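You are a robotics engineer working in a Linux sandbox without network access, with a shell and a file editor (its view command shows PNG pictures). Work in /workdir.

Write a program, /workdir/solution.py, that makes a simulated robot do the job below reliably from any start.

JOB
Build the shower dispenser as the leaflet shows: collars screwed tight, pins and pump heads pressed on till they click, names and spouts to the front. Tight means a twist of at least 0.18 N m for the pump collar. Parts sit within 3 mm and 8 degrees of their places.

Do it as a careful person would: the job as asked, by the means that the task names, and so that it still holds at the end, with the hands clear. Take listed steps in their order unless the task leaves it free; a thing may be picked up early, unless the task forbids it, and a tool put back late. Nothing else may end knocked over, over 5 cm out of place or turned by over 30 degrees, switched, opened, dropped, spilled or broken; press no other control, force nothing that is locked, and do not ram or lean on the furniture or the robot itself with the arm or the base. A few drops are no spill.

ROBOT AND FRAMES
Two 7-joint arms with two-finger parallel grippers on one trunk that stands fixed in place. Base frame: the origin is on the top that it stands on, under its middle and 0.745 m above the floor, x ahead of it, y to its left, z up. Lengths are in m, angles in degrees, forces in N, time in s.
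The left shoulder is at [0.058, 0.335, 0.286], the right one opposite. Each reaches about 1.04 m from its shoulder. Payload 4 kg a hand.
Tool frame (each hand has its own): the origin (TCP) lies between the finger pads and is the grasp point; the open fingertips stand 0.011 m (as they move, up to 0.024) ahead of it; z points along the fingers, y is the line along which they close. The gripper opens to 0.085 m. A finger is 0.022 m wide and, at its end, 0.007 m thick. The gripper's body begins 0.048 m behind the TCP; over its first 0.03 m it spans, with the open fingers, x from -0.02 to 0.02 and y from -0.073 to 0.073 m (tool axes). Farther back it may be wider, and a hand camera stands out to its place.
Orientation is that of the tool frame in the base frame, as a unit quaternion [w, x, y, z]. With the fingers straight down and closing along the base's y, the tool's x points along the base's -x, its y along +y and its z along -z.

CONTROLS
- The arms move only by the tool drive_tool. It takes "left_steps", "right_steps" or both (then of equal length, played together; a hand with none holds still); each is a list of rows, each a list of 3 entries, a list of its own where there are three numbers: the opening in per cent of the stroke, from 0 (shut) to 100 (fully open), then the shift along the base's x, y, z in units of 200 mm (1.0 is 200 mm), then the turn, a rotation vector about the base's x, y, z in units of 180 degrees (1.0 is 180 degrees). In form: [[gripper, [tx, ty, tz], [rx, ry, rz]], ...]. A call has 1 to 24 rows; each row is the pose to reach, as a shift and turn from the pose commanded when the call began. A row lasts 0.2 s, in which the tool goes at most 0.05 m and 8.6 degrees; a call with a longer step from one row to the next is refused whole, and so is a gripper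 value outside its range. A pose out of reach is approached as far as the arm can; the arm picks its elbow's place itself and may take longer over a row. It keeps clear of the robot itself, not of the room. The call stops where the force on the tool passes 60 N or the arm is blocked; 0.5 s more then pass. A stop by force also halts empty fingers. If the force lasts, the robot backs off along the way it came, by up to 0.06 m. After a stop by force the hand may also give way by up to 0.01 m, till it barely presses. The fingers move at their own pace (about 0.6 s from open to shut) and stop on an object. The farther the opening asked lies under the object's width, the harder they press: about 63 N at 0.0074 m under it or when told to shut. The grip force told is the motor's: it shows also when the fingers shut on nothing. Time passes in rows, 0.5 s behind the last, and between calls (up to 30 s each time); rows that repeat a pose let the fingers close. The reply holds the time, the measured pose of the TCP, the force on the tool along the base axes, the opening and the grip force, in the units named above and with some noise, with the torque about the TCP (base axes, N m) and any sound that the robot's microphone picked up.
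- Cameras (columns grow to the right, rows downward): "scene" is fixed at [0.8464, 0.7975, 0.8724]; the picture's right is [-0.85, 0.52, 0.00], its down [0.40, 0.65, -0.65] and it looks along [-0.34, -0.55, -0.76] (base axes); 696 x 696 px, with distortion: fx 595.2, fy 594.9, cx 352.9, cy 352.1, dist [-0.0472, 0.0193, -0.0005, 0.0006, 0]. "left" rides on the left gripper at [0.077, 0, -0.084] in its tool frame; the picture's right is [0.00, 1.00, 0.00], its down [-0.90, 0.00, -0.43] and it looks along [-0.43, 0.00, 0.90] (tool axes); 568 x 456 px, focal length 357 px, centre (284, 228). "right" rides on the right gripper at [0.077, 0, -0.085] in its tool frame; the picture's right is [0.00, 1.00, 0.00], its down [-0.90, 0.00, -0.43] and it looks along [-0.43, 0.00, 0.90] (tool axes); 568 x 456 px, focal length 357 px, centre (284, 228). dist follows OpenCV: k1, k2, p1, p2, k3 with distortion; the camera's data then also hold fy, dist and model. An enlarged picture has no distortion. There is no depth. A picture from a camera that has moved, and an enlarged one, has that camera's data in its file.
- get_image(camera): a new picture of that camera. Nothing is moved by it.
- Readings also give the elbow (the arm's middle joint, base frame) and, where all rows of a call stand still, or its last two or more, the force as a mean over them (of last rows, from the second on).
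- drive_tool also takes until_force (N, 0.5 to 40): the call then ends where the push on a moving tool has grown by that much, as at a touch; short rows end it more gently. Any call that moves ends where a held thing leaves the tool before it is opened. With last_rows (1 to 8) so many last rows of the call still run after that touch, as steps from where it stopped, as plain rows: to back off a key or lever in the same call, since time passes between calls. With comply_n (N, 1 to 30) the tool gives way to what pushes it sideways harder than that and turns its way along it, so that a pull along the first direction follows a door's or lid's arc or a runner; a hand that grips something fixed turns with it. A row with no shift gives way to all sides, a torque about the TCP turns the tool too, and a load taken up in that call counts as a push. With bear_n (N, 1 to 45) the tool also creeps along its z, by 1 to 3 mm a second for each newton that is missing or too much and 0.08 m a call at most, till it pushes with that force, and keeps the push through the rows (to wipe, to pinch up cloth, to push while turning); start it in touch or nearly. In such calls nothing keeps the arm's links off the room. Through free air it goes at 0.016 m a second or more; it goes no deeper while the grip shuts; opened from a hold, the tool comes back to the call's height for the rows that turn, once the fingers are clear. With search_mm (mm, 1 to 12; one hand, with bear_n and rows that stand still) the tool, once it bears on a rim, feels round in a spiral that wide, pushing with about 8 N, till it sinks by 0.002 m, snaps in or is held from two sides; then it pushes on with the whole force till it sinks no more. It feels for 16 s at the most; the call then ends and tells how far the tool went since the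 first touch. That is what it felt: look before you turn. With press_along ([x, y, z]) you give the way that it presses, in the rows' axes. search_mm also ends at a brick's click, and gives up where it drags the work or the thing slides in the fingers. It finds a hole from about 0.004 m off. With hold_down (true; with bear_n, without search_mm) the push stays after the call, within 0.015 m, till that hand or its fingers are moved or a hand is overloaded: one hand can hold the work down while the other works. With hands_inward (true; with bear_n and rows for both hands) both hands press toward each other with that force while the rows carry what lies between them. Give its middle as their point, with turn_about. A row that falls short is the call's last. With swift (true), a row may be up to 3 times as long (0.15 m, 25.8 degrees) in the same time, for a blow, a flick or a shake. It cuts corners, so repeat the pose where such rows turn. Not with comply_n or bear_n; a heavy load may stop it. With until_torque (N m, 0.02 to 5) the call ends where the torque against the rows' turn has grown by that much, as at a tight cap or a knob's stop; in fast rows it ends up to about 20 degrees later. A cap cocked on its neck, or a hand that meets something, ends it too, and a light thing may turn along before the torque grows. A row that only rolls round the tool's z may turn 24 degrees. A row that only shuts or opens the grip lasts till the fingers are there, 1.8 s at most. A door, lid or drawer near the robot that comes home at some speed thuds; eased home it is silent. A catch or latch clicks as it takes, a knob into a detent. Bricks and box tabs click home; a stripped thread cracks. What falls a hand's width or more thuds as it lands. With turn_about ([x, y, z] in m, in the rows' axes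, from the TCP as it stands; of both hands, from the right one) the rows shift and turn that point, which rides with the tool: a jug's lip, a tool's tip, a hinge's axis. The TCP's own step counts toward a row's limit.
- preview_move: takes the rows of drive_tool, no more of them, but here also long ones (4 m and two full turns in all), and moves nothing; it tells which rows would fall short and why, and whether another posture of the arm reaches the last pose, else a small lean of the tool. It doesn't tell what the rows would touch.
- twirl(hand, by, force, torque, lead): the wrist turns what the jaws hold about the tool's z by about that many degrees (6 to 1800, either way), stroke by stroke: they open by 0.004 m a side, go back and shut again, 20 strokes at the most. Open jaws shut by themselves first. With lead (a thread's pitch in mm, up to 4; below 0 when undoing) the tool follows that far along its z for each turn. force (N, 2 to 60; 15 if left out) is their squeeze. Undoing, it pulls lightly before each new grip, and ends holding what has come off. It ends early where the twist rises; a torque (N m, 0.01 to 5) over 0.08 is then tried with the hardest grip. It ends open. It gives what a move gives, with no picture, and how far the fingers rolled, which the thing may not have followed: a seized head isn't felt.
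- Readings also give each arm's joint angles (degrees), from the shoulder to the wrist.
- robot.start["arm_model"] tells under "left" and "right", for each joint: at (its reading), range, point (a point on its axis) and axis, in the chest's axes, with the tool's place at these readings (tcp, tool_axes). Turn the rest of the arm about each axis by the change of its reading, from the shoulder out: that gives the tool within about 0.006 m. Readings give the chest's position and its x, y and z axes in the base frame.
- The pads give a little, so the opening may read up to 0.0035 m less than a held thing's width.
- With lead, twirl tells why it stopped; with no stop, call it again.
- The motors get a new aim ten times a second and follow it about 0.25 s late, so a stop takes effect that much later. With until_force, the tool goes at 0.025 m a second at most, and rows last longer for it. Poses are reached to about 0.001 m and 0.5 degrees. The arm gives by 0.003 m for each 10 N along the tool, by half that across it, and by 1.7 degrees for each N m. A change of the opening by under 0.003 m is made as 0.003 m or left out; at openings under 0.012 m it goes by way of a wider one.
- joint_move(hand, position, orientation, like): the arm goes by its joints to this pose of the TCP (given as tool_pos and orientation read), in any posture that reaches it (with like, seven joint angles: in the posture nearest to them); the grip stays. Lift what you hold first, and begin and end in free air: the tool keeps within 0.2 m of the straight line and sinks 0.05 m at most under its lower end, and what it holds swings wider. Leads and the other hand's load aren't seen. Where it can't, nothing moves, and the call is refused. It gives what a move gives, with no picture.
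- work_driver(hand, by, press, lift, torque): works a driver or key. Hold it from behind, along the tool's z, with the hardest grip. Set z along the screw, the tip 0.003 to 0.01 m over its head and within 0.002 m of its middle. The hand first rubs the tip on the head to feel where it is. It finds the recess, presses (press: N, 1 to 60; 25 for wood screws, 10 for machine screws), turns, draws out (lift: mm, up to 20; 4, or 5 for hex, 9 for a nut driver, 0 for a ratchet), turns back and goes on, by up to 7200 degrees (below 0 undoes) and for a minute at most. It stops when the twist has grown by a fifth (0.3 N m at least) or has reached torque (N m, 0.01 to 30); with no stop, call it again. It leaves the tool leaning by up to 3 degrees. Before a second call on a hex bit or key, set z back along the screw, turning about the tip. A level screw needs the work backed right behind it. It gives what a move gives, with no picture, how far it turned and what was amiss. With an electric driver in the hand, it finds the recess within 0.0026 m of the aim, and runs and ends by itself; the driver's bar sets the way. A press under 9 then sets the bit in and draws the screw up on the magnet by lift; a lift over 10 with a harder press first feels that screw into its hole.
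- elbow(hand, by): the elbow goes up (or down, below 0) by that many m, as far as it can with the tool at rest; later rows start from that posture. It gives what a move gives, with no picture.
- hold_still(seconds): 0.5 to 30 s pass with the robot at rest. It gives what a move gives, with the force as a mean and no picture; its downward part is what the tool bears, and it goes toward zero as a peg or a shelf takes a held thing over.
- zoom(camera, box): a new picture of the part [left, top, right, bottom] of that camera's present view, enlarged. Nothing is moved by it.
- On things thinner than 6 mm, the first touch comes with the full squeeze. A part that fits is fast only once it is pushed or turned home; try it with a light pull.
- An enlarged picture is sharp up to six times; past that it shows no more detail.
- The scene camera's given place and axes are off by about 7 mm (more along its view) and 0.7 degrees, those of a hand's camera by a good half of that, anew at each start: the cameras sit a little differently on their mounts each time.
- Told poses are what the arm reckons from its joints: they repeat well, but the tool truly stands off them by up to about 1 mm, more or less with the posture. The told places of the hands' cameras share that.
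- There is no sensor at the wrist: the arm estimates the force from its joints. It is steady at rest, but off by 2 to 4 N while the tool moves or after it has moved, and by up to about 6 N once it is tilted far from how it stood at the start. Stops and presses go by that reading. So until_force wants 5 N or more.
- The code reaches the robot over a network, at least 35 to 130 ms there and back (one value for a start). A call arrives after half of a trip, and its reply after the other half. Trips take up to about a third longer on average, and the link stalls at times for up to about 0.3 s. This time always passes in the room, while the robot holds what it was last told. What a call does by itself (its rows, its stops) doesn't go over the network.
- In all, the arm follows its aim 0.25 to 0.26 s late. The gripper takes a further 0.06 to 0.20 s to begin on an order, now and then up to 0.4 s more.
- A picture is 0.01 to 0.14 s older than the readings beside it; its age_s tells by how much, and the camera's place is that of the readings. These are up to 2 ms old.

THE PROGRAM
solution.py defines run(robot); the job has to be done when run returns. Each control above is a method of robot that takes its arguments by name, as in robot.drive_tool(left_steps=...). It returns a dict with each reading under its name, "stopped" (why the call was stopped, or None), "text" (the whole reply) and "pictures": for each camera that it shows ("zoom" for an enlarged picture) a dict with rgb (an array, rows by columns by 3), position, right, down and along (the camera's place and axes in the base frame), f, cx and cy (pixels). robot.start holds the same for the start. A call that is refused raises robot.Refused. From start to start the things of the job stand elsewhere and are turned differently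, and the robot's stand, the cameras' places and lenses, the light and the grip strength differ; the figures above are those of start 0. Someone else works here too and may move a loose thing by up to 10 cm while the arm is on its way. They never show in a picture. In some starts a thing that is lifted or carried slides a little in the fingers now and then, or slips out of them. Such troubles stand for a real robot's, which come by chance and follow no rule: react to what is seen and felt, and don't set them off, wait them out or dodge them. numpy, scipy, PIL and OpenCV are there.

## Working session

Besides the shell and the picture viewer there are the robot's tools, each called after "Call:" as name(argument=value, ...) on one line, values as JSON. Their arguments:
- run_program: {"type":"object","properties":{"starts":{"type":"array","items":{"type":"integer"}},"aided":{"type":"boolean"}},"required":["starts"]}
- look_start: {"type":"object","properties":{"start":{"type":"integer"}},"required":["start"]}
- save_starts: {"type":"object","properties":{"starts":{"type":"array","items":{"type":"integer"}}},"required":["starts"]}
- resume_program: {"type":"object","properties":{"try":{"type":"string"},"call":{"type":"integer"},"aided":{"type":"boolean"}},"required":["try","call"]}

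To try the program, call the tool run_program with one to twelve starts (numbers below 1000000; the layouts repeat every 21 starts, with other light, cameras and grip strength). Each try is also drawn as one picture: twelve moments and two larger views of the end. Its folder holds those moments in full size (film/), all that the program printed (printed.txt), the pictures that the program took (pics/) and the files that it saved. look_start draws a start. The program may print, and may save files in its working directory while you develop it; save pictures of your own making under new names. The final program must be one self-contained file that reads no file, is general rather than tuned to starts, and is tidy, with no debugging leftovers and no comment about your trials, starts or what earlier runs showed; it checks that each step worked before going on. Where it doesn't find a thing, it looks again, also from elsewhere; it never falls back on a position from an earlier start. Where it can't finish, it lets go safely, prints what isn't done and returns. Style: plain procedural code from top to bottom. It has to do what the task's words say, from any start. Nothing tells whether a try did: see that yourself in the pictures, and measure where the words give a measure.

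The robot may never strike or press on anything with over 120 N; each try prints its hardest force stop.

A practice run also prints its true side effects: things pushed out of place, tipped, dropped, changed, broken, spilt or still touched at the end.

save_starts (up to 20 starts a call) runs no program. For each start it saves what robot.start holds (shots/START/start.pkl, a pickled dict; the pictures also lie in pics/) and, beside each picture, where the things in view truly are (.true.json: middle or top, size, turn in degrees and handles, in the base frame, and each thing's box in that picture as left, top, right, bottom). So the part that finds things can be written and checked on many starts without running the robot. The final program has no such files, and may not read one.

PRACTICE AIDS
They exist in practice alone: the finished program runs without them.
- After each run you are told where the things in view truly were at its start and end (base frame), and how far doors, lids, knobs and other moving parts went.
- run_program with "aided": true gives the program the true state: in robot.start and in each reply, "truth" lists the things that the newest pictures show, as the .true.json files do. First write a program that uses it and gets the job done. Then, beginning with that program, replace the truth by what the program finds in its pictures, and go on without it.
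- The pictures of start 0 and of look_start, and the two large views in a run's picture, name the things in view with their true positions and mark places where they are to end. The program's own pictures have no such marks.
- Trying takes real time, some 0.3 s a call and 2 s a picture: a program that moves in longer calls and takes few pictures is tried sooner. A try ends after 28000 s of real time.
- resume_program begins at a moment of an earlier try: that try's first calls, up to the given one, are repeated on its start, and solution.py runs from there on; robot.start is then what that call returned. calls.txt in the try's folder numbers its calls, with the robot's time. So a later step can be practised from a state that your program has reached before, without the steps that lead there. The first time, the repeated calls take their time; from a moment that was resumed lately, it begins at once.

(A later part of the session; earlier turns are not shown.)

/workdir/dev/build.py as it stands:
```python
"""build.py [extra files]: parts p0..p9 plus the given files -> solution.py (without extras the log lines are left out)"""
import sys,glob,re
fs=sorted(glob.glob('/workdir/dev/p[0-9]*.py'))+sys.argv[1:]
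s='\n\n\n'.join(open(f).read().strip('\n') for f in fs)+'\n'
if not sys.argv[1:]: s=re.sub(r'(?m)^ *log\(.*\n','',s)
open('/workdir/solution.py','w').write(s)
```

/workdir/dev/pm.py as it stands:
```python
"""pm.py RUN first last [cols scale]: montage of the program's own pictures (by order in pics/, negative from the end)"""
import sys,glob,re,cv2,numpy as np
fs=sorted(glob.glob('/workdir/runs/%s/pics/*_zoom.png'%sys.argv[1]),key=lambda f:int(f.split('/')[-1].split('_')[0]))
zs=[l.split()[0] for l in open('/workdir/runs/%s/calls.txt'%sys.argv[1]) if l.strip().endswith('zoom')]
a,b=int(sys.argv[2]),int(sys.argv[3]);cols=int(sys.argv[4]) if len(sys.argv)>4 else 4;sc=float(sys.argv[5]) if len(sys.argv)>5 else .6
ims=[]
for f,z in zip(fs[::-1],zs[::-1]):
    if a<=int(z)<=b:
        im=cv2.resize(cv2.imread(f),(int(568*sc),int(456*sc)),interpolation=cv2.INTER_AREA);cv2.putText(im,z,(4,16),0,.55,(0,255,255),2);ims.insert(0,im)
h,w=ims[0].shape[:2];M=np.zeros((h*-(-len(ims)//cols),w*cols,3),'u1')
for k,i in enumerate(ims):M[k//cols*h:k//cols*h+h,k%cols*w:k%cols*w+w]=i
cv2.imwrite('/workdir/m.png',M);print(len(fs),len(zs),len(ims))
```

View /workdir/m.png

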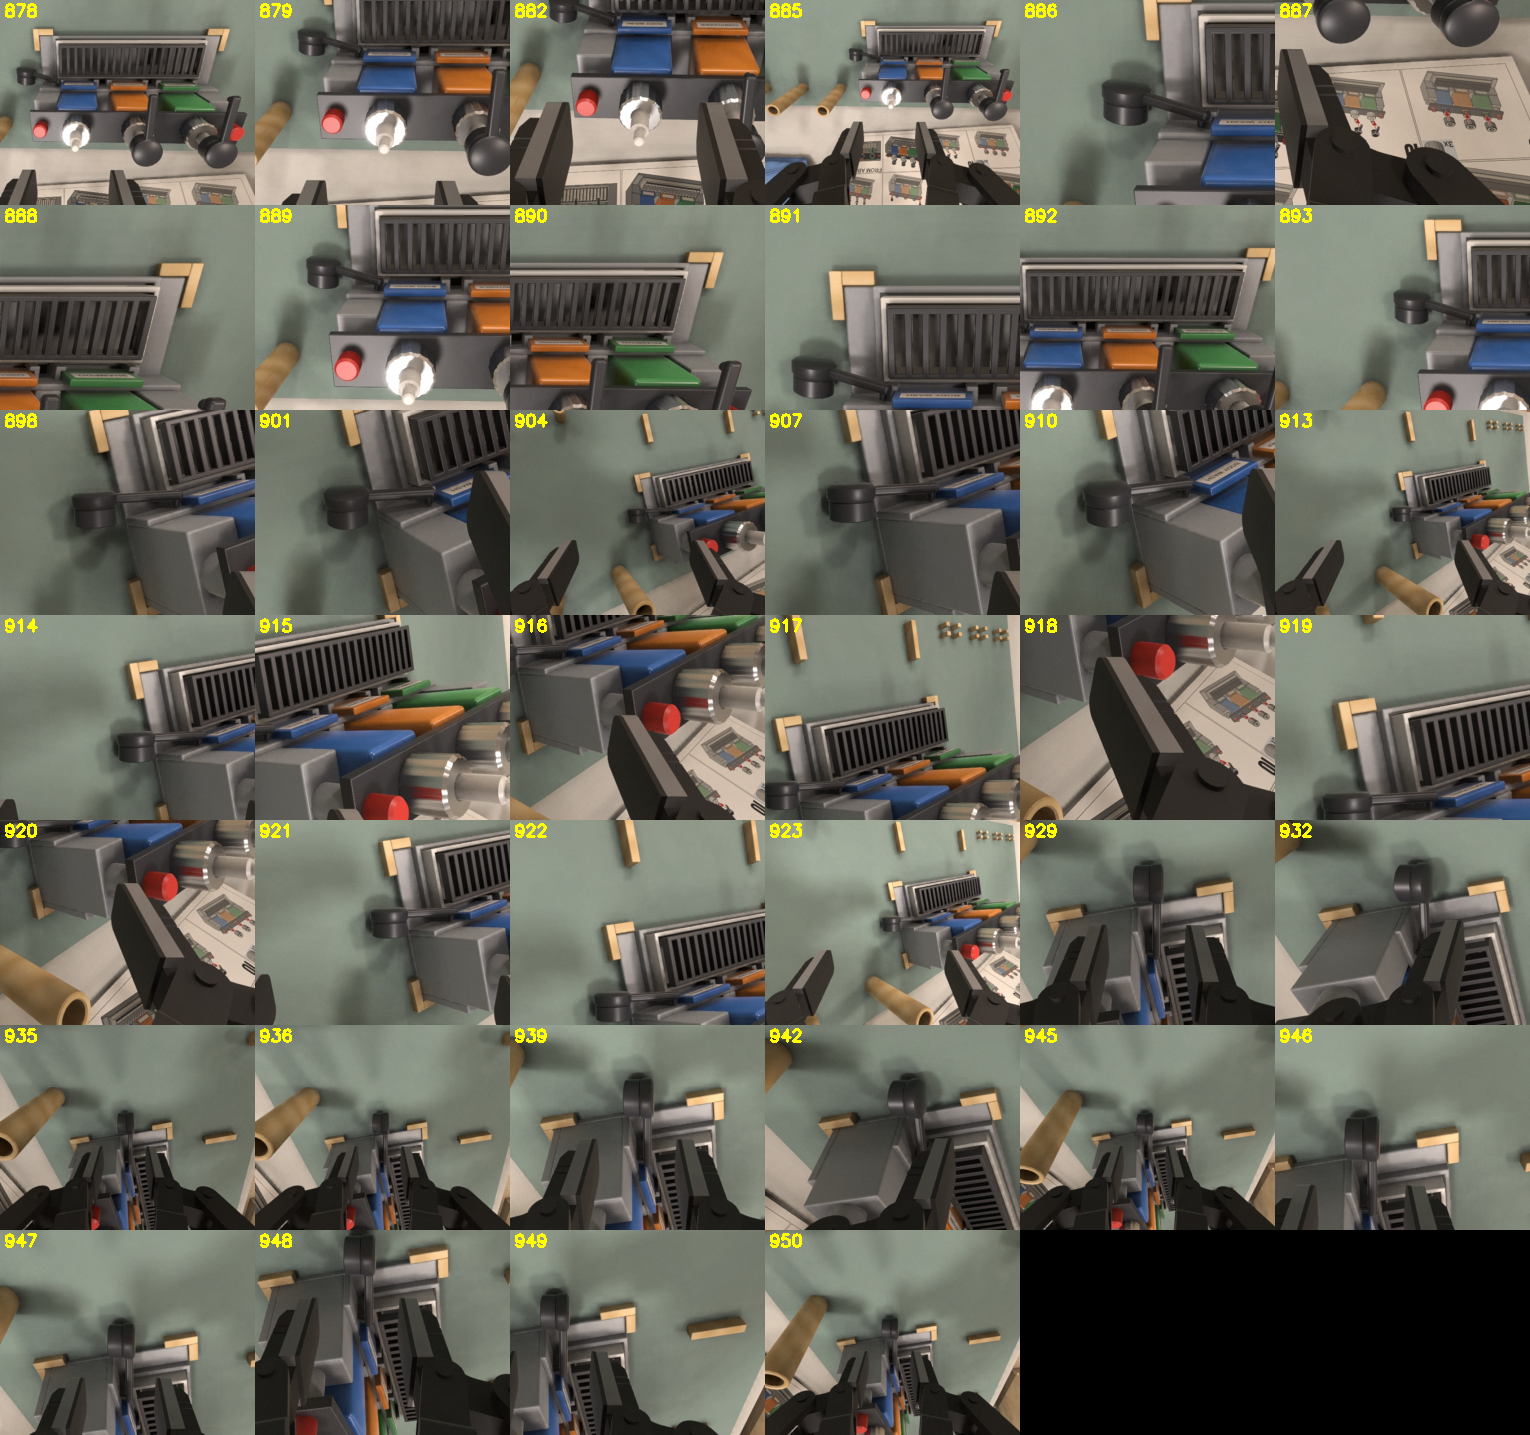

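```bash
cd /workdir; cat dev/x0.py dev/xs.py dev/x4.py dev/mkres.py | cut -c1-220
```

```text
import pickle as _pk,time as _tm,sys as _sys,traceback as _tb
import warnings;warnings.filterwarnings('ignore')
np.set_printoptions(precision=2,suppress=True,linewidth=170)
_LOG=open('log.txt','w');_TXT=open('texts.txt','w');_N=dict(calls=0,pic=0,depth=0)
def six(T): return np.r_[T[:3,3],Rotation.from_matrix(T[:3,:3]).as_euler('xyz',degrees=True)]
def log(*a): print('%4d %6.1f'%(_N['calls'],STATE['reply']['time_s']),' '*_N['depth'],*a,file=_LOG,flush=True)
def _s(v):
    if isinstance(v,dict) and 'by_holder' in v: return 'way%d'%([i for k in KINDS.values() for i,w in enumerate(k['rests']) if w is v]+[-1])[0]
    if isinstance(v,dict) and 'across' in v: return 'leg'
    if isinstance(v,dict): return v.get('name') or ('{'+','.join('%s:%s'%(k,_s(x)) for k,x in v.items() if k not in('body','holder','solids'))+'}' if 'P' not in v else 'body')
    if isinstance(v,np.ndarray) and v.shape==(4,4): return 'W'+str(six(inverse(WORK)@v).round(1))
    if isinstance(v,np.ndarray) and v.size>12: return 'arr%s'%(v.shape,)
    if isinstance(v,list) and len(v)>5: return 'list'
    if isinstance(v,(tuple,list)): return '('+','.join(_s(x) for x in v[:6])+')'
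    if isinstance(v,float): return '%.2f'%v
    return str(v)
def _trace(name):
    f=globals()[name]
    def g(*a,**k):
        t=_tm.process_time();_N['depth']+=1
        try: r=f(*a,**k)
        finally: _N['depth']-=1
        log(name,' '.join(_s(x) for x in a),'->',_s(r),'cpu%.1f'%(_tm.process_time()-t));return r
    globals()[name]=g
_command=command
def _track(old,new,name):
    h=STATE['busy'];Tn=tool(h);To=_N.get('tool',Tn);_N['tool']=Tn;w=width(h)
    for t in new:
        c=np.array(t['centre'])*1000;same=[o for o in old if o['name']==t['name']]
        if not same or any(np.linalg.norm(np.array(o['centre'])*1000-c)<1.8 and abs(o['tilt']-t['tilt'])<3 for o in same): continue
        gone=[o for o in same if not any(n['name']==t['name'] and np.linalg.norm(np.array(o['centre'])-n['centre'])<.0018 and abs(o['tilt']-n['tilt'])<3 for n in new)]
        if not gone: continue
        o=min(gone,key=lambda o:np.linalg.norm(np.array(o['centre'])*1000-c));b=np.array(o['centre'])*1000
        rel=apply(inverse(Tn),c)-apply(inverse(To),b)
        if np.linalg.norm(rel)<2 and np.linalg.norm(Tn[:3,3]-c)<100: continue
        if name=='zoom' and np.linalg.norm(b-c)>110: continue
        log('MOVED',name,t['name'],apply(inverse(WORK),b).round(),'->',apply(inverse(WORK),c).round(),'tilt',o['tilt'],t['tilt'],'yaw',o['yaw'],t['yaw'],'in tool',rel.round(),'dist %.0f'%np.linalg.norm(Tn[:3,3]-c))
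def command(name,**k):
    _N['calls']+=1
    try: r=_command(name,**k)
    except STATE['robot'].Refused as e: log('REFUSED',name,e);raise
    extra={a:b for a,b in r.items() if not a.startswith(('left_','right_','chest')) and a not in('text','pictures','time_s','truth') and b}
    h=STATE['busy']
    if name not in('zoom',): print(_N['calls'],name,{a:b for a,b in k.items() if 'steps' not in a},r['text'],file=_TXT,flush=True)
    extra={a:(b[:110] if isinstance(b,str) else b) for a,b in extra.items() if 'joints allow' not in a and 'so far' not in a and not a.startswith('stopped in')}
    if extra and name!='zoom': log('##',name,extra,r[h+'_ft_force'],r[h+'_gripper_width'],r[h+'_gripper_force'])
    if r.get('truth'): _track(_N.get('truth') or [],r['truth'],name);_N['truth']=r['truth']
    return r
_snap=snap
def snap(*a):
    v=_snap(*a);_N['pic']+=1;v['id']=_N['pic']
    _pk.dump(dict(view={k:x for k,x in v.items() if k not in('soft','rgb','like')},jpg=cv2.imencode('.jpg',v['rgb'],[1,96,cv2.IMWRITE_JPEG_SAMPLING_FACTOR,cv2.IMWRITE_JPEG_SAMPLING_FACTOR_444])[1],call=_N['calls'],truth=
    log('snap',v['name'],'#%d'%v['id'],'f%.0f'%v['f']);return v
def _state():
    return dict(CASTS={k:list(c) for k,c in CASTS.items()},EYES=dict(EYES),FIXED=dict(FIXED),WORK=WORK.copy(),ARMS={h:dict(a) for h,a in ARMS.items()},busy=STATE['busy'],LENSES={n:dict(l,rgb=l['rgb'].shape,soft=None) for
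_N['truth']=None
def _parts():
    for p in PARTS: log(p['name'],_s(p['pose']),[i for i,w in enumerate(p['rests']) if w is p['rest']],p['done'])

def restore(robot,blob):
    import base64,zlib
    s=_pk.loads(zlib.decompress(base64.b64decode(blob)))
    CASTS.update(s.get('CASTS',{}));EYES.update(s['EYES']);FIXED.update(s['FIXED']);WORK[:]=s['WORK'];set_base(WORK.copy());ARMS.update(s['ARMS']);STATE.update(robot=robot,reply=robot.start,busy=s['busy'],steady=False,cl
    LENSES.update({n:dict(l,rgb=np.zeros(l['rgb'],'u1')) for n,l in s['LENSES'].items()});_N['calls']=s['call']
    PARTS[:]=kit();PARTS.extend(new_part('tube','tube','wood') for _ in s['parts'][len(PARTS):])
    for p,q in zip(PARTS,s['parts']): p.update({k:x for k,x in q.items() if k!='place'},rest=None if q['rest'] is None else p['rests'][q['rest'][0]] if q['rest'] else p['anyhow'])
def P(name): return [p for p in PARTS if p['name'].startswith(name)][0]
def feel(h,tag=''):
    r=STATE['reply'];log('feel',tag,six(inverse(WORK)@tool(h))[:3],'aim',six(inverse(WORK)@ARMS[h]['aim'])[:3],r[h+'_ft_force'],r[h+'_moment'],r[h+'_gripper_width'],r[h+'_gripper_force'])
for _n in 'calibrate travel look_from find_workplace recognise recognise_anyhow seek survey inspect find take put look_in_hand choose_goal feel_round push_home press tighten come_upright make_room get_ready'.split(): _tr
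_plan=plan
def plan(p,e=None):
    t=_tm.process_time();l=_plan(p,e)
    log('plan',p['name'],l and (l['hand'],'%.1f'%l['cost'],l['opening'],_s(p['pose']@l['G']),_s(l['goal']['pose']@l['G']),'%.1f'%l['height'],bool(l['goal']['way'])),'cpu%.1f'%(_tm.process_time()-t));return l
_sb=sight_base
def sight_base(*a):
    W=WORK.copy();_sb(*a);log('base',six(inverse(W)@WORK).round(1))
_fp=fit_part
def fit_part(p):
    if p is PARTS[0]: log(six(WORK),six(EYES['left']),six(EYES['right']));_parts()
    log('=====',p['name']);r=_fp(p);log('done' if r else 'FAILED',p['name'],_s(p['pose']));return r
_TR=dict(bottle='refill bottle',plate='name plate',pump='dosing pump',bar='locking bar',trough='drip trough',grid='drip grid',collar='pump collar',head='pump head')
_seen=set()
def _truth():
    for t in _N.get('truth') or []:
        c=np.array(t['centre'])*1000;mine=[p for p in PARTS if _TR.get(p['kind'])==t['name']]
        d=[np.linalg.norm(apply(p['pose'] if p['pose'] is not None else tool(STATE['busy'])@p['grip'],(p['body']['lo']+p['body']['hi'])/2)-c) for p in mine if p['pose'] is not None or p['grip'] is not None]
        key=(t['name'],tuple((c/8).round()))
        if min(d,default=99)>8 and key not in _seen and _N.get('ready'): _seen.add(key);log('TRUTH unknown',t['name'],apply(inverse(WORK),c).round(),t['yaw'],t['tilt'],'off %.0f'%min(d,default=99))
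_snap2=snap
def snap(*a):
    v=_snap2(*a);_truth();return v
_gr=get_ready
def get_ready(r):
    x=_gr(r);_N['ready']=1;return x
_run=run
def run(robot):
    try: _run(robot)
    except Exception: log(_tb.format_exc());raise
    finally: log('END cpu',_tm.process_time())
    snap('scene',around(BASE,WORK,30))
BLOB='eNrVfQlcTN3/f+tICuGheCghlWRJqVTnErIV0p5om5appsxS2pRUxGRrskVEUmQPWepMsu9EqGzFJEsLESn+986dqfE8dGfmW57ff17Pqztz7/mc87nv9+fzOZ/zued6YuVS/ZZK8T7RbG2WvOXkBXYL2NhXuUCyD4Pthn7rT2UGhYTrL/YKppH1g5iBDH8PGs0jnM1SWkwjewVT6Qwa04
def run(robot):
    restore(robot,BLOB)
    for part in PARTS:
        if not part['done']:
            part['done']=fit_part(part)
            if not part['done'] or part['kind']==_UNTIL: break
    print('Not done:',[p['name'] for p in PARTS if not p['done']])
_UNTIL='collar'
"""mkres.py run view -> dev/xs.py with the state at the hold_still before that view; prints the call to resume at"""
exec(open('/workdir/dev/dv.py').read())
import base64,zlib,json
r,k=sys.argv[1],int(sys.argv[2]);D=pickle.load(open('%s/v%03d.pkl'%(rundir(r),k),'rb'));s=D['state']
if 'LENSES' not in s:
    s['LENSES']={}
    for n in('scene','left','right'):
        p=json.load(open('%s/pics/000_%s.json'%(rundir(r),n)));p['rgb']=np.array(Image.open('%s/pics/000_%s.png'%(rundir(r),n)))[...,:3]
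        l=as_view(p,n);s['LENSES'][n]=dict(l,rgb=l['rgb'].shape,soft=None)
calls=[l.split() for l in open(rundir(r)+'/calls.txt')];calls={int(c[0]):c[3] for c in calls if c[0].isdigit()}
c=D['call']
while calls[c]=='zoom': c-=1
s['call']=c;print('resume at',r,c,calls[c])
open('/workdir/dev/xs.py','w').write('BLOB=%r\n'%base64.b64encode(zlib.compress(pickle.dumps(s),9)).decode())
```

```bash
cd /workdir; cat > dev/ends.py <<'E'
"""ends.py RUN: the last wide hand view of each start of a run"""
import sys,glob,json,cv2,numpy as np
ims=[]
for d in sorted(glob.glob('/workdir/runs/%s_start*'%sys.argv[1])):
    fs=sorted(glob.glob(d+'/pics/*_zoom.png'),key=lambda f:int(f.split('/')[-1].split('_')[0]))
    if not fs: continue
    k=-3 if len(sys.argv)<3 else int(sys.argv[2])
    im=cv2.resize(cv2.imread(fs[k]),(500,400),interpolation=cv2.INTER_AREA);cv2.putText(im,d.split('start')[1],(4,18),0,.6,(0,255,255),2);ims.append(im)
cols=3;h,w=400,500;M=np.zeros((h*-(-len(ims)//cols),w*cols,3),'u1')
for k,i in enumerate(ims):M[k//cols*h:k//cols*h+h,k%cols*w:k%cols*w+w]=i
cv2.imwrite('/workdir/m.png',M)
E
python dev/ends.py 026
```

```text
(no output)
```

View /workdir/m.png

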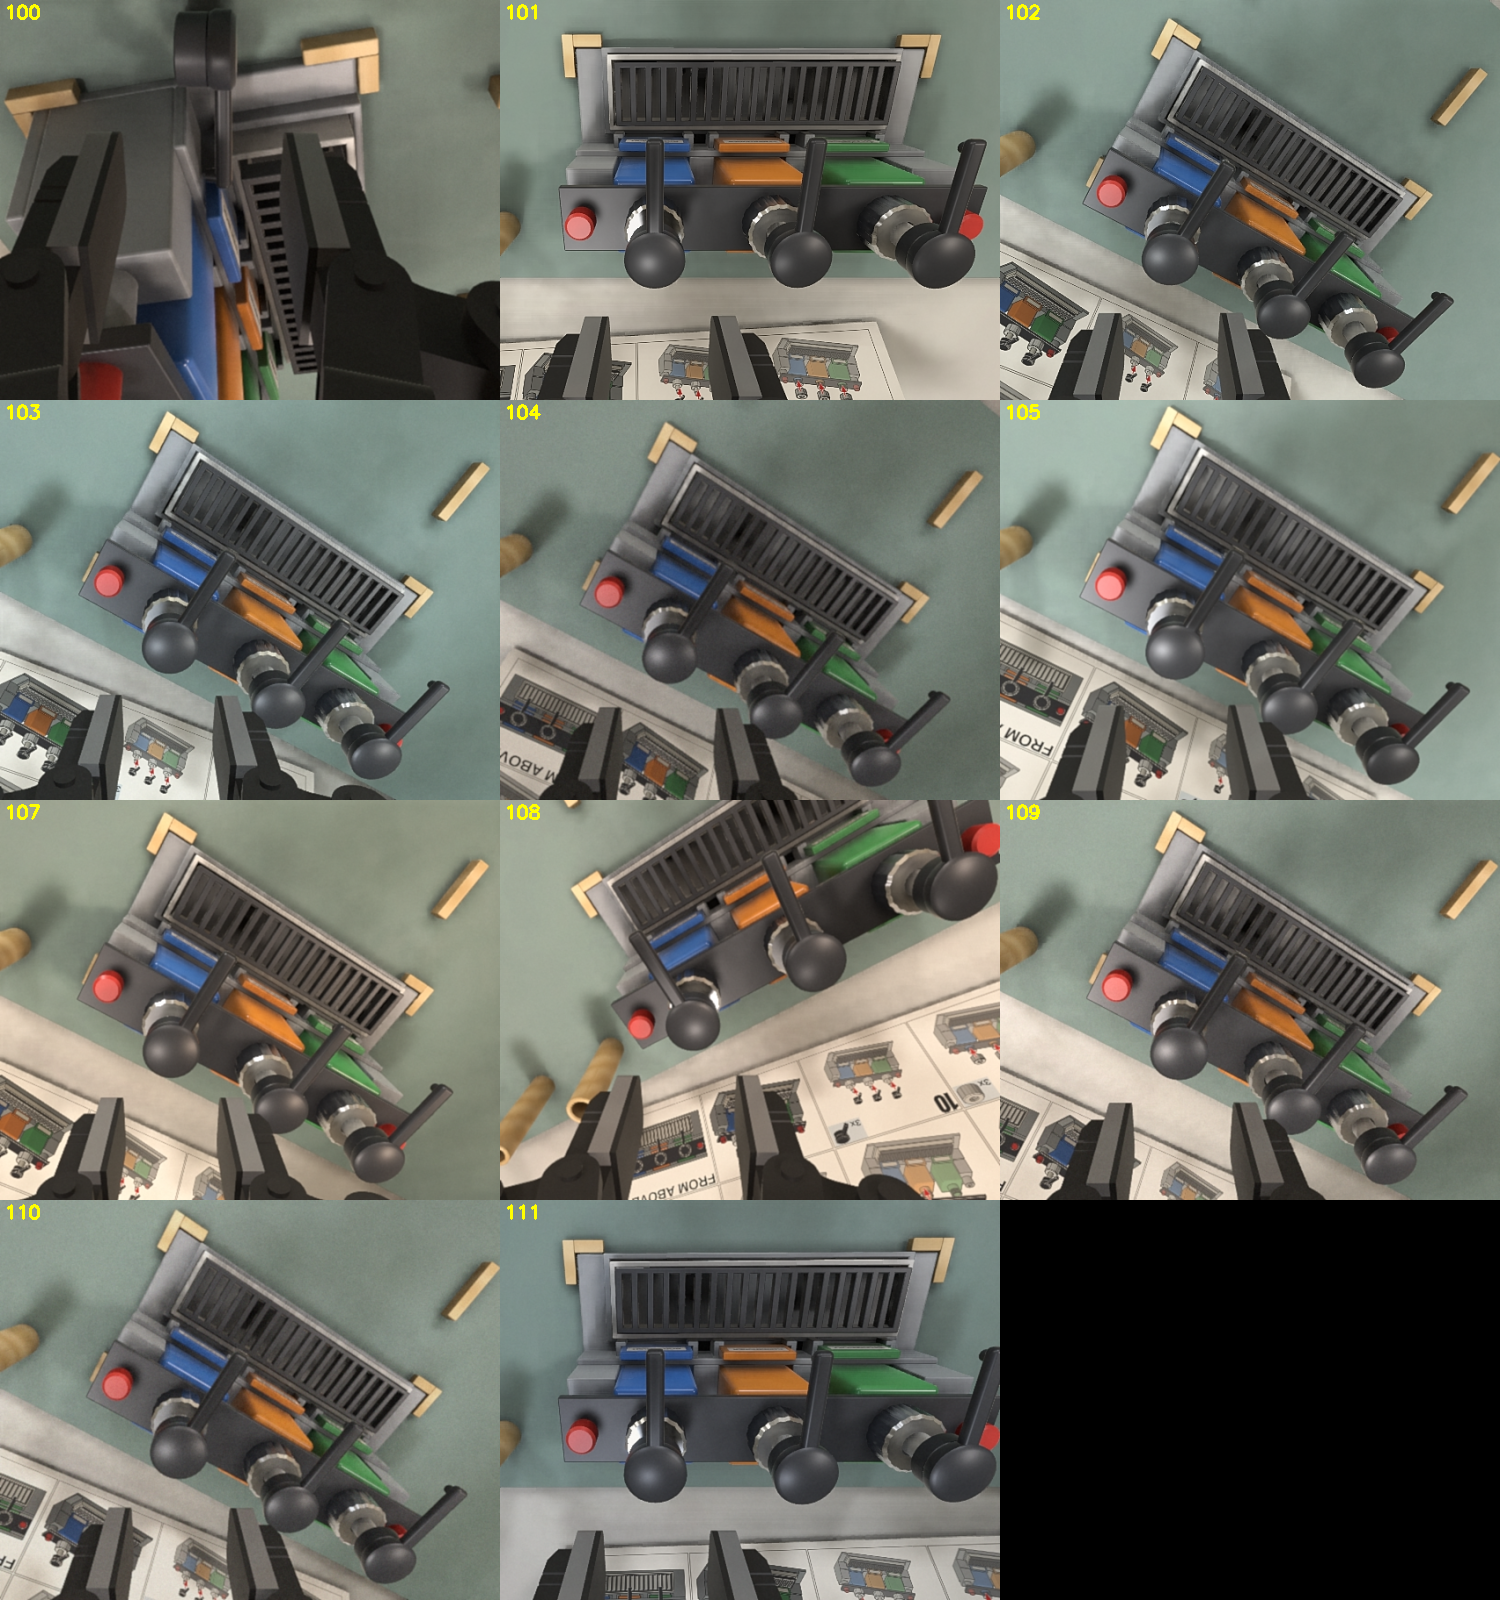

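```bash
cd /workdir; python dev/build.py dev/x0.py
```

```text
(no output)
```

Call:
run_program(starts=[100,60,61,62,63,64,65,66], aided=true)

```text
start 100: the program ran to its end; ended at 2359 s after 1161 calls; force stops 0; side effects: none; picture: runs/027_start100/film.png
truly, at the start (base frame, m): refill bottle middle [0.25, -0.104, 0.064], turned 45.0 degrees; name plate middle [0.337, -0.307, 0.027], turned 45.0 degrees; dosing pump middle [0.555, 0.202, 0.078], turned 45.0 degrees; refill bottle middle [0.148, -0.174, 0.064], turned 136.0 degrees; name plate middle [0.453, -0.191, 0.027], turned 45.0 degrees; dosing pump middle [0.613, 0.26, 0.078], turned 45.0 degrees; refill bottle middle [0.32, 0.013, 0.064], turned 146.0 degrees; name plate middle [0.395, -0.249, 0.027], turned 45.0 degrees; dosing pump middle [0.671, 0.317, 0.078], turned 45.0 degrees; locking bar middle [0.566, -0.057, 0.025], turned 45.0 degrees; drip trough middle [0.296, -0.154, 0.02], turned 45.0 degrees; drip grid middle [0.348, -0.206, 0.023], turned 45.0 degrees; pump collar middle [0.601, 0.156, 0.022], turned 45.0 degrees; pump head middle [0.663, 0.116, 0.021], turned -122.0 degrees; pump collar middle [0.676, 0.206, 0.022], turned 141.0 degrees; pump head middle [0.715, 0.158, 0.021], turned 45.0 degrees
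truly, at the end (base frame, m): refill bottle middle [0.413, 0.01, 0.07], turned 45.0 degrees; name plate middle [0.433, -0.012, 0.039], turned 45.0 degrees; dosing pump middle [0.501, 0.097, 0.09], turned 44.0 degrees; refill bottle middle [0.456, 0.054, 0.07], turned 135.0 degrees; name plate middle [0.478, 0.033, 0.039], turned 45.0 degrees; dosing pump middle [0.456, 0.054, 0.09], turned 4.0 degrees; refill bottle middle [0.501, 0.098, 0.07], turned 135.0 degrees; name plate middle [0.521, 0.076, 0.039], turned 45.0 degrees; dosing pump middle [0.413, 0.011, 0.09], turned -18.0 degrees; locking bar middle [0.457, 0.054, 0.104], turned 45.0 degrees; drip trough middle [0.499, 0.012, 0.026], turned 45.0 degrees; drip grid middle [0.498, 0.012, 0.032], turned 45.0 degrees; pump collar middle [0.501, 0.098, 0.117], turned 33.0 degrees; pump head middle [0.426, -0.002, 0.153], turned 46.0 degrees; pump collar middle [0.456, 0.054, 0.117], turned 98.0 degrees; pump head middle [0.47, 0.041, 0.152], turned 47.0 degrees
Not done: head of the blue bottle

start 60: the program ran to its end; ended at 1427 s after 887 calls; force stops 0; side effects: none; picture: runs/027_start60/film.png
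truly, at the start (base frame, m): refill bottle middle [0.44, -0.122, 0.064], turned -81.0 degrees; name plate middle [0.655, -0.129, 0.027], turned 90.0 degrees; dosing pump middle [0.45, 0.385, 0.078], turned 90.0 degrees; refill bottle middle [0.613, -0.251, 0.022], turned -142.0 degrees; name plate middle [0.655, 0.035, 0.027], turned 90.0 degrees; dosing pump middle [0.45, 0.467, 0.078], turned 90.0 degrees; refill bottle middle [0.416, 0.155, 0.064], turned 166.0 degrees; name plate middle [0.655, -0.047, 0.027], turned 90.0 degrees; dosing pump middle [0.45, 0.549, 0.078], turned 90.0 degrees; locking bar middle [0.64, 0.21, 0.025], turned 90.0 degrees; drip trough middle [0.518, -0.05, 0.02], turned 90.0 degrees; drip grid middle [0.592, -0.05, 0.023], turned 90.0 degrees; pump collar middle [0.495, 0.392, 0.022], turned -96.0 degrees; pump head middle [0.61, 0.392, 0.021], turned 78.0 degrees; pump collar middle [0.515, 0.467, 0.022], turned 90.0 degrees; pump head middle [0.594, 0.467, 0.021], turned 90.0 degrees
truly, at the end (base frame, m): refill bottle middle [0.486, 0.147, 0.07], turned 0.0 degrees; name plate middle [0.516, 0.147, 0.039], turned 90.0 degrees; dosing pump middle [0.486, 0.147, 0.09], turned 64.0 degrees; refill bottle middle [0.486, 0.21, 0.07], turned 90.0 degrees; name plate middle [0.516, 0.21, 0.039], turned 90.0 degrees; dosing pump middle [0.486, 0.21, 0.09], turned 60.0 degrees; refill bottle middle [0.485, 0.272, 0.07], turned -90.0 degrees; name plate middle [0.516, 0.272, 0.039], turned 90.0 degrees; dosing pump middle [0.486, 0.272, 0.09], turned 64.0 degrees; locking bar middle [0.486, 0.21, 0.104], turned 90.0 degrees; drip trough middle [0.547, 0.209, 0.026], turned 90.0 degrees; drip grid middle [0.547, 0.209, 0.032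], turned 90.0 degrees; pump collar middle [0.486, 0.147, 0.117], turned -111.0 degrees; pump head middle [0.504, 0.21, 0.154], turned 89.0 degrees; pump collar middle [0.485, 0.272, 0.117], turned 49.0 degrees; pump head middle [0.504, 0.147, 0.153], turned 90.0 degrees
The dispenser is built.

start 61: the program ran to its end; ended at 2738 s after 1355 calls; force stops 0; side effects: none; picture: runs/027_start61/film.png
truly, at the start (base frame, m): refill bottle middle [0.221, -0.055, 0.064], turned -30.0 degrees; name plate middle [0.301, -0.272, 0.027], turned 45.0 degrees; dosing pump middle [0.52, 0.237, 0.078], turned 45.0 degrees; refill bottle middle [0.127, -0.112, 0.064], turned 134.0 degrees; name plate middle [0.417, -0.156, 0.027], turned 45.0 degrees; dosing pump middle [0.578, 0.295, 0.078], turned 45.0 degrees; refill bottle middle [0.272, -0.011, 0.064], turned 45.0 degrees; name plate middle [0.359, -0.214, 0.027], turned 45.0 degrees; dosing pump middle [0.636, 0.353, 0.078], turned 45.0 degrees; locking bar middle [0.53, -0.021, 0.025], turned 45.0 degrees; drip trough middle [0.26, -0.119, 0.02], turned 45.0 degrees; drip grid middle [0.313, -0.171, 0.023], turned 45.0 degrees; pump collar middle [0.566, 0.191, 0.022], turned 45.0 degrees; pump head middle [0.621, 0.135, 0.021], turned 45.0 degrees; pump collar middle [0.616, 0.26, 0.022], turned 57.0 degrees; pump head middle [0.679, 0.193, 0.021], turned 45.0 degrees
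truly, at the end (base frame, m): refill bottle middle [0.377, 0.045, 0.07], turned -45.0 degrees; name plate middle [0.399, 0.024, 0.039], turned 45.0 degrees; dosing pump middle [0.377, 0.044, 0.09], turned -2.0 degrees; refill bottle middle [0.42, 0.089, 0.07], turned 135.0 degrees; name plate middle [0.442, 0.068, 0.039], turned 45.0 degrees; dosing pump middle [0.42, 0.089, 0.09], turned 48.0 degrees; refill bottle middle [0.464, 0.133, 0.07], turned 45.0 degrees; name plate middle [0.485, 0.111, 0.039], turned 45.0 degrees; dosing pump middle [0.465, 0.133, 0.091], turned 44.0 degrees; locking bar middle [0.421, 0.088, 0.104], turned 45.0 degrees; drip trough middle [0.462, 0.047, 0.026], turned 45.0 degrees; drip grid middle [0.461, 0.047, 0.032], turned 45.0 degrees; pump collar middle [0.377, 0.045, 0.117], turned 35.0 degrees; pump head middle [0.433, 0.076, 0.153], turned 44.0 degrees; pump collar middle [0.42, 0.089, 0.117], turned 47.0 degrees; pump head middle [0.39, 0.031, 0.153], turned 45.0 degrees
Not done: head of the blue bottle

start 62: the program ran to its end; ended at 1261 s after 828 calls; force stops 0; side effects: none; picture: runs/027_start62/film.png
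truly, at the start (base frame, m): refill bottle middle [0.194, -0.079, 0.064], turned -145.0 degrees; name plate middle [0.301, -0.272, 0.027], turned 45.0 degrees; dosing pump middle [0.52, 0.237, 0.078], turned 45.0 degrees; name plate middle [0.417, -0.156, 0.027], turned 45.0 degrees; dosing pump middle [0.578, 0.295, 0.078], turned 45.0 degrees; refill bottle middle [0.272, -0.011, 0.064], turned 45.0 degrees; name plate middle [0.359, -0.214, 0.027], turned 45.0 degrees; dosing pump middle [0.636, 0.353, 0.078], turned 45.0 degrees; locking bar middle [0.53, -0.021, 0.025], turned 45.0 degrees; drip trough middle [0.26, -0.119, 0.02], turned 45.0 degrees; drip grid middle [0.313, -0.171, 0.023], turned 45.0 degrees; pump collar middle [0.572, 0.179, 0.022], turned -4.0 degrees; pump head middle [0.621, 0.135, 0.021], turned 45.0 degrees; pump collar middle [0.624, 0.249, 0.022], turned 45.0 degrees; pump head middle [0.661, 0.21, 0.021], turned 138.0 degrees; pump collar middle [0.682, 0.307, 0.022], turned 45.0 degrees
truly, at the end (base frame, m): refill bottle middle [0.377, 0.045, 0.07], turned -135.0 degrees; name plate middle [0.398, 0.023, 0.039], turned 45.0 degrees; dosing pump middle [0.465, 0.132, 0.09], turned 45.0 degrees; refill bottle middle [0.421, 0.089, 0.07], turned -135.0 degrees; name plate middle [0.442, 0.068, 0.039], turned 45.0 degrees; dosing pump middle [0.376, 0.045, 0.09], turned -12.0 degrees; refill bottle middle [0.465, 0.132, 0.07], turned 45.0 degrees; name plate middle [0.486, 0.112, 0.039], turned 45.0 degrees; dosing pump middle [0.421, 0.088, 0.09], turned 46.0 degrees; locking bar middle [0.421, 0.088, 0.104], turned 45.0 degrees; drip trough middle [0.463, 0.045, 0.026], turned 45.0 degrees; drip grid middle [0.463, 0.046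, 0.032], turned 45.0 degrees; pump collar middle [0.421, 0.089, 0.117], turned -16.0 degrees; pump head middle [0.434, 0.075, 0.153], turned 45.0 degrees; pump collar middle [0.465, 0.132, 0.117], turned 33.0 degrees; pump head middle [0.478, 0.119, 0.153], turned 44.0 degrees
The dispenser is built.

start 63: the program ran to its end; ended at 1302 s after 808 calls; force stops 0; side effects: none; picture: runs/027_start63/film.png
truly, at the start (base frame, m): refill bottle middle [0.4, 0.018, 0.064], turned 21.0 degrees; name plate middle [0.605, -0.079, 0.027], turned 90.0 degrees; dosing pump middle [0.4, 0.435, 0.078], turned 90.0 degrees; refill bottle middle [0.427, -0.202, 0.022], turned -21.0 degrees; name plate middle [0.605, 0.085, 0.027], turned 90.0 degrees; dosing pump middle [0.4, 0.517, 0.078], turned 90.0 degrees; refill bottle middle [0.4, 0.085, 0.064], turned 90.0 degrees; name plate middle [0.605, 0.003, 0.027], turned 90.0 degrees; dosing pump middle [0.4, 0.599, 0.078], turned 90.0 degrees; locking bar middle [0.59, 0.26, 0.025], turned 90.0 degrees; drip trough middle [0.468, 0.0, 0.02], turned 90.0 degrees; drip grid middle [0.572, -0.016, 0.023], turned -90.0 degrees; pump collar middle [0.482, 0.44, 0.022], turned -175.0 degrees; pump head middle [0.544, 0.435, 0.021], turned 90.0 degrees; pump collar middle [0.465, 0.517, 0.022], turned 90.0 degrees; pump head middle [0.544, 0.517, 0.021], turned 90.0 degrees
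truly, at the end (base frame, m): refill bottle middle [0.435, 0.198, 0.07], turned 0.0 degrees; name plate middle [0.465, 0.198, 0.039], turned 90.0 degrees; dosing pump middle [0.436, 0.197, 0.09], turned 50.0 degrees; refill bottle middle [0.435, 0.26, 0.07], turned 180.0 degrees; name plate middle [0.465, 0.26, 0.039], turned 90.0 degrees; dosing pump middle [0.435, 0.26, 0.09], turned 9.0 degrees; refill bottle middle [0.434, 0.322, 0.07], turned 90.0 degrees; name plate middle [0.465, 0.322, 0.039], turned 90.0 degrees; dosing pump middle [0.434, 0.322, 0.09], turned 32.0 degrees; locking bar middle [0.436, 0.26, 0.104], turned 90.0 degrees; drip trough middle [0.494, 0.259, 0.026], turned 90.0 degrees; drip grid middle [0.494, 0.258, 0.032], turned -90.0 degrees; pump collar middle [0.434, 0.322, 0.117], turned 144.0 degrees; pump head middle [0.454, 0.26, 0.153], turned 89.0 degrees; pump collar middle [0.435, 0.26, 0.117], turned 17.0 degrees; pump head middle [0.454, 0.197, 0.153], turned 89.0 degrees
The dispenser is built.

start 64: the program ran to its end; ended at 1419 s after 901 calls; force stops 0; side effects: none; picture: runs/027_start64/film.png
truly, at the start (base frame, m): refill bottle middle [0.45, -0.047, 0.064], turned 90.0 degrees; name plate middle [0.655, -0.129, 0.027], turned 90.0 degrees; dosing pump middle [0.45, 0.385, 0.078], turned 90.0 degrees; refill bottle middle [0.486, -0.249, 0.022], turned -24.0 degrees; name plate middle [0.655, 0.035, 0.027], turned 90.0 degrees; dosing pump middle [0.45, 0.467, 0.078], turned 90.0 degrees; refill bottle middle [0.45, 0.035, 0.064], turned 90.0 degrees; name plate middle [0.655, -0.047, 0.027], turned 90.0 degrees; dosing pump middle [0.45, 0.549, 0.078], turned 90.0 degrees;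 locking bar middle [0.64, 0.21, 0.025], turned 90.0 degrees; drip trough middle [0.518, -0.05, 0.02], turned 90.0 degrees; drip grid middle [0.592, -0.05, 0.023], turned 90.0 degrees; pump collar middle [0.515, 0.385, 0.022], turned 90.0 degrees; pump head middle [0.594, 0.385, 0.021], turned 90.0 degrees; pump collar middle [0.497, 0.464, 0.022], turned -174.0 degrees; pump head middle [0.594, 0.467, 0.021], turned 90.0 degrees
truly, at the end (base frame, m): refill bottle middle [0.485, 0.148, 0.07], turned 90.0 degrees; name plate middle [0.515, 0.148, 0.039], turned 90.0 degrees; dosing pump middle [0.484, 0.271, 0.09], turned 61.0 degrees; refill bottle middle [0.484, 0.21, 0.07], turned -180.0 degrees; name plate middle [0.515, 0.209, 0.039], turned 90.0 degrees; dosing pump middle [0.484, 0.21, 0.09], turned 32.0 degrees; refill bottle middle [0.484, 0.272, 0.07], turned 180.0 degrees; name plate middle [0.515, 0.272, 0.039], turned 90.0 degrees; dosing pump middle [0.486, 0.147, 0.09], turned 0.0 degrees; locking bar middle [0.485, 0.21, 0.104], turned 90.0 degrees; drip trough middle [0.544, 0.209, 0.026], turned 90.0 degrees; drip grid middle [0.544, 0.209, 0.032], turned 90.0 degrees; pump collar middle [0.484, 0.272, 0.117], turned 77.0 degrees; pump head middle [0.503, 0.271, 0.152], turned 89.0 degrees; pump collar middle [0.484, 0.21, 0.117], turned 142.0 degrees; pump head middle [0.504, 0.147, 0.153], turned 89.0 degrees
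The dispenser is built.

start 65: the program ran to its end; ended at 1340 s after 852 calls; force stops 0; side effects: none; picture: runs/027_start65/film.png
truly, at the start (base frame, m): refill bottle middle [0.214, -0.069, 0.064], turned 45.0 degrees; name plate middle [0.301, -0.272, 0.027], turned 45.0 degrees; dosing pump middle [0.52, 0.237, 0.078], turned 45.0 degrees; refill bottle middle [0.107, -0.228, 0.022], turned 156.0 degrees; name plate middle [0.417, -0.156, 0.027], turned 45.0 degrees; dosing pump middle [0.578, 0.295, 0.078], turned 45.0 degrees; refill bottle middle [0.353, 0.118, 0.064], turned 52.0 degrees; name plate middle [0.359, -0.214, 0.027], turned 45.0 degrees; dosing pump middle [0.636, 0.353, 0.078], turned 45.0 degrees; locking bar middle [0.53, -0.021, 0.025], turned 45.0 degrees; drip trough middle [0.26, -0.119, 0.02], turned 45.0 degrees; drip grid middle [0.313, -0.171, 0.023], turned 45.0 degrees; pump collar middle [0.566, 0.191, 0.022], turned 45.0 degrees; pump head middle [0.621, 0.135, 0.021], turned 45.0 degrees; pump collar middle [0.641, 0.242, 0.022], turned 129.0 degrees; pump head middle [0.679, 0.193, 0.021], turned 45.0 degrees
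truly, at the end (base frame, m): refill bottle middle [0.377, 0.045, 0.07], turned 45.0 degrees; name plate middle [0.398, 0.023, 0.039], turned 46.0 degrees; dosing pump middle [0.465, 0.132, 0.09], turned 48.0 degrees; refill bottle middle [0.422, 0.089, 0.07], turned 135.0 degrees; name plate middle [0.442, 0.068, 0.039], turned 46.0 degrees; dosing pump middle [0.377, 0.044, 0.09], turned 63.0 degrees; refill bottle middle [0.465, 0.132, 0.07], turned 136.0 degrees; name plate middle [0.486, 0.111, 0.039], turned 45.0 degrees; dosing pump middle [0.422, 0.088, 0.09], turned -21.0 degrees; locking bar middle [0.422, 0.088, 0.104], turned 45.0 degrees; drip trough middle [0.464, 0.046, 0.026], turned 45.0 degrees; drip grid middle [0.465, 0.045, 0.032], turned 45.0 degrees; pump collar middle [0.377, 0.045, 0.117], turned 2.0 degrees; pump head middle [0.39, 0.031, 0.153], turned 44.0 degrees; pump collar middle [0.465, 0.132, 0.117], turned 90.0 degrees; pump head middle [0.679, 0.193, 0.021], turned 45.0 degrees
Not done: head of the orange bottle, head of the blue bottle

start 66: the program ran to its end; ended at 1487 s after 981 calls; force stops 0; side effects: none; picture: runs/027_start66/film.png
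truly, at the start (base frame, m): refill bottle middle [0.45, -0.047, 0.064], turned 90.0 degrees; name plate middle [0.655, -0.129, 0.027], turned 90.0 degrees; dosing pump middle [0.45, 0.385, 0.078], turned 90.0 degrees; refill bottle middle [0.501, -0.254, 0.022], turned -63.0 degrees; name plate middle [0.655, 0.035, 0.027], turned 90.0 degrees; dosing pump middle [0.45, 0.467, 0.078], turned 90.0 degrees; refill bottle middle [0.45, 0.035, 0.064], turned 90.0 degrees; name plate middle [0.655, -0.047, 0.027], turned 90.0 degrees; dosing pump middle [0.45, 0.549, 0.078], turned 90.0 degrees; locking bar middle [0.64, 0.21, 0.025], turned 90.0 degrees; drip trough middle [0.512, -0.032, 0.02], turned 90.0 degrees; drip grid middle [0.588, -0.07, 0.023], turned 101.0 degrees; pump collar middle [0.498, 0.402, 0.022], turned -164.0 degrees; pump head middle [0.587, 0.39, 0.021], turned -93.0 degrees; pump collar middle [0.515, 0.467, 0.022], turned 90.0 degrees; pump head middle [0.594, 0.467, 0.021], turned 90.0 degrees
truly, at the end (base frame, m): refill bottle middle [0.485, 0.149, 0.07], turned 91.0 degrees; name plate middle [0.515, 0.148, 0.039], turned 90.0 degrees; dosing pump middle [0.486, 0.21, 0.09], turned 64.0 degrees; refill bottle middle [0.486, 0.21, 0.07], turned 0.0 degrees; name plate middle [0.516, 0.21, 0.039], turned 90.0 degrees; dosing pump middle [0.485, 0.149, 0.09], turned 62.0 degrees; refill bottle middle [0.485, 0.272, 0.07], turned 90.0 degrees; name plate middle [0.516, 0.273, 0.039], turned 90.0 degrees; dosing pump middle [0.485, 0.273, 0.09], turned 62.0 degrees; locking bar middle [0.486, 0.21, 0.104], turned 90.0 degrees; drip trough middle [0.546, 0.21, 0.026], turned 90.0 degrees; drip grid middle [0.546, 0.211, 0.032],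 turned 90.0 degrees; pump collar middle [0.485, 0.149, 0.117], turned 152.0 degrees; pump head middle [0.504, 0.21, 0.153], turned 90.0 degrees; pump collar middle [0.485, 0.272, 0.117], turned 52.0 degrees; pump head middle [0.503, 0.273, 0.153], turned 90.0 degrees
The dispenser is built.
```

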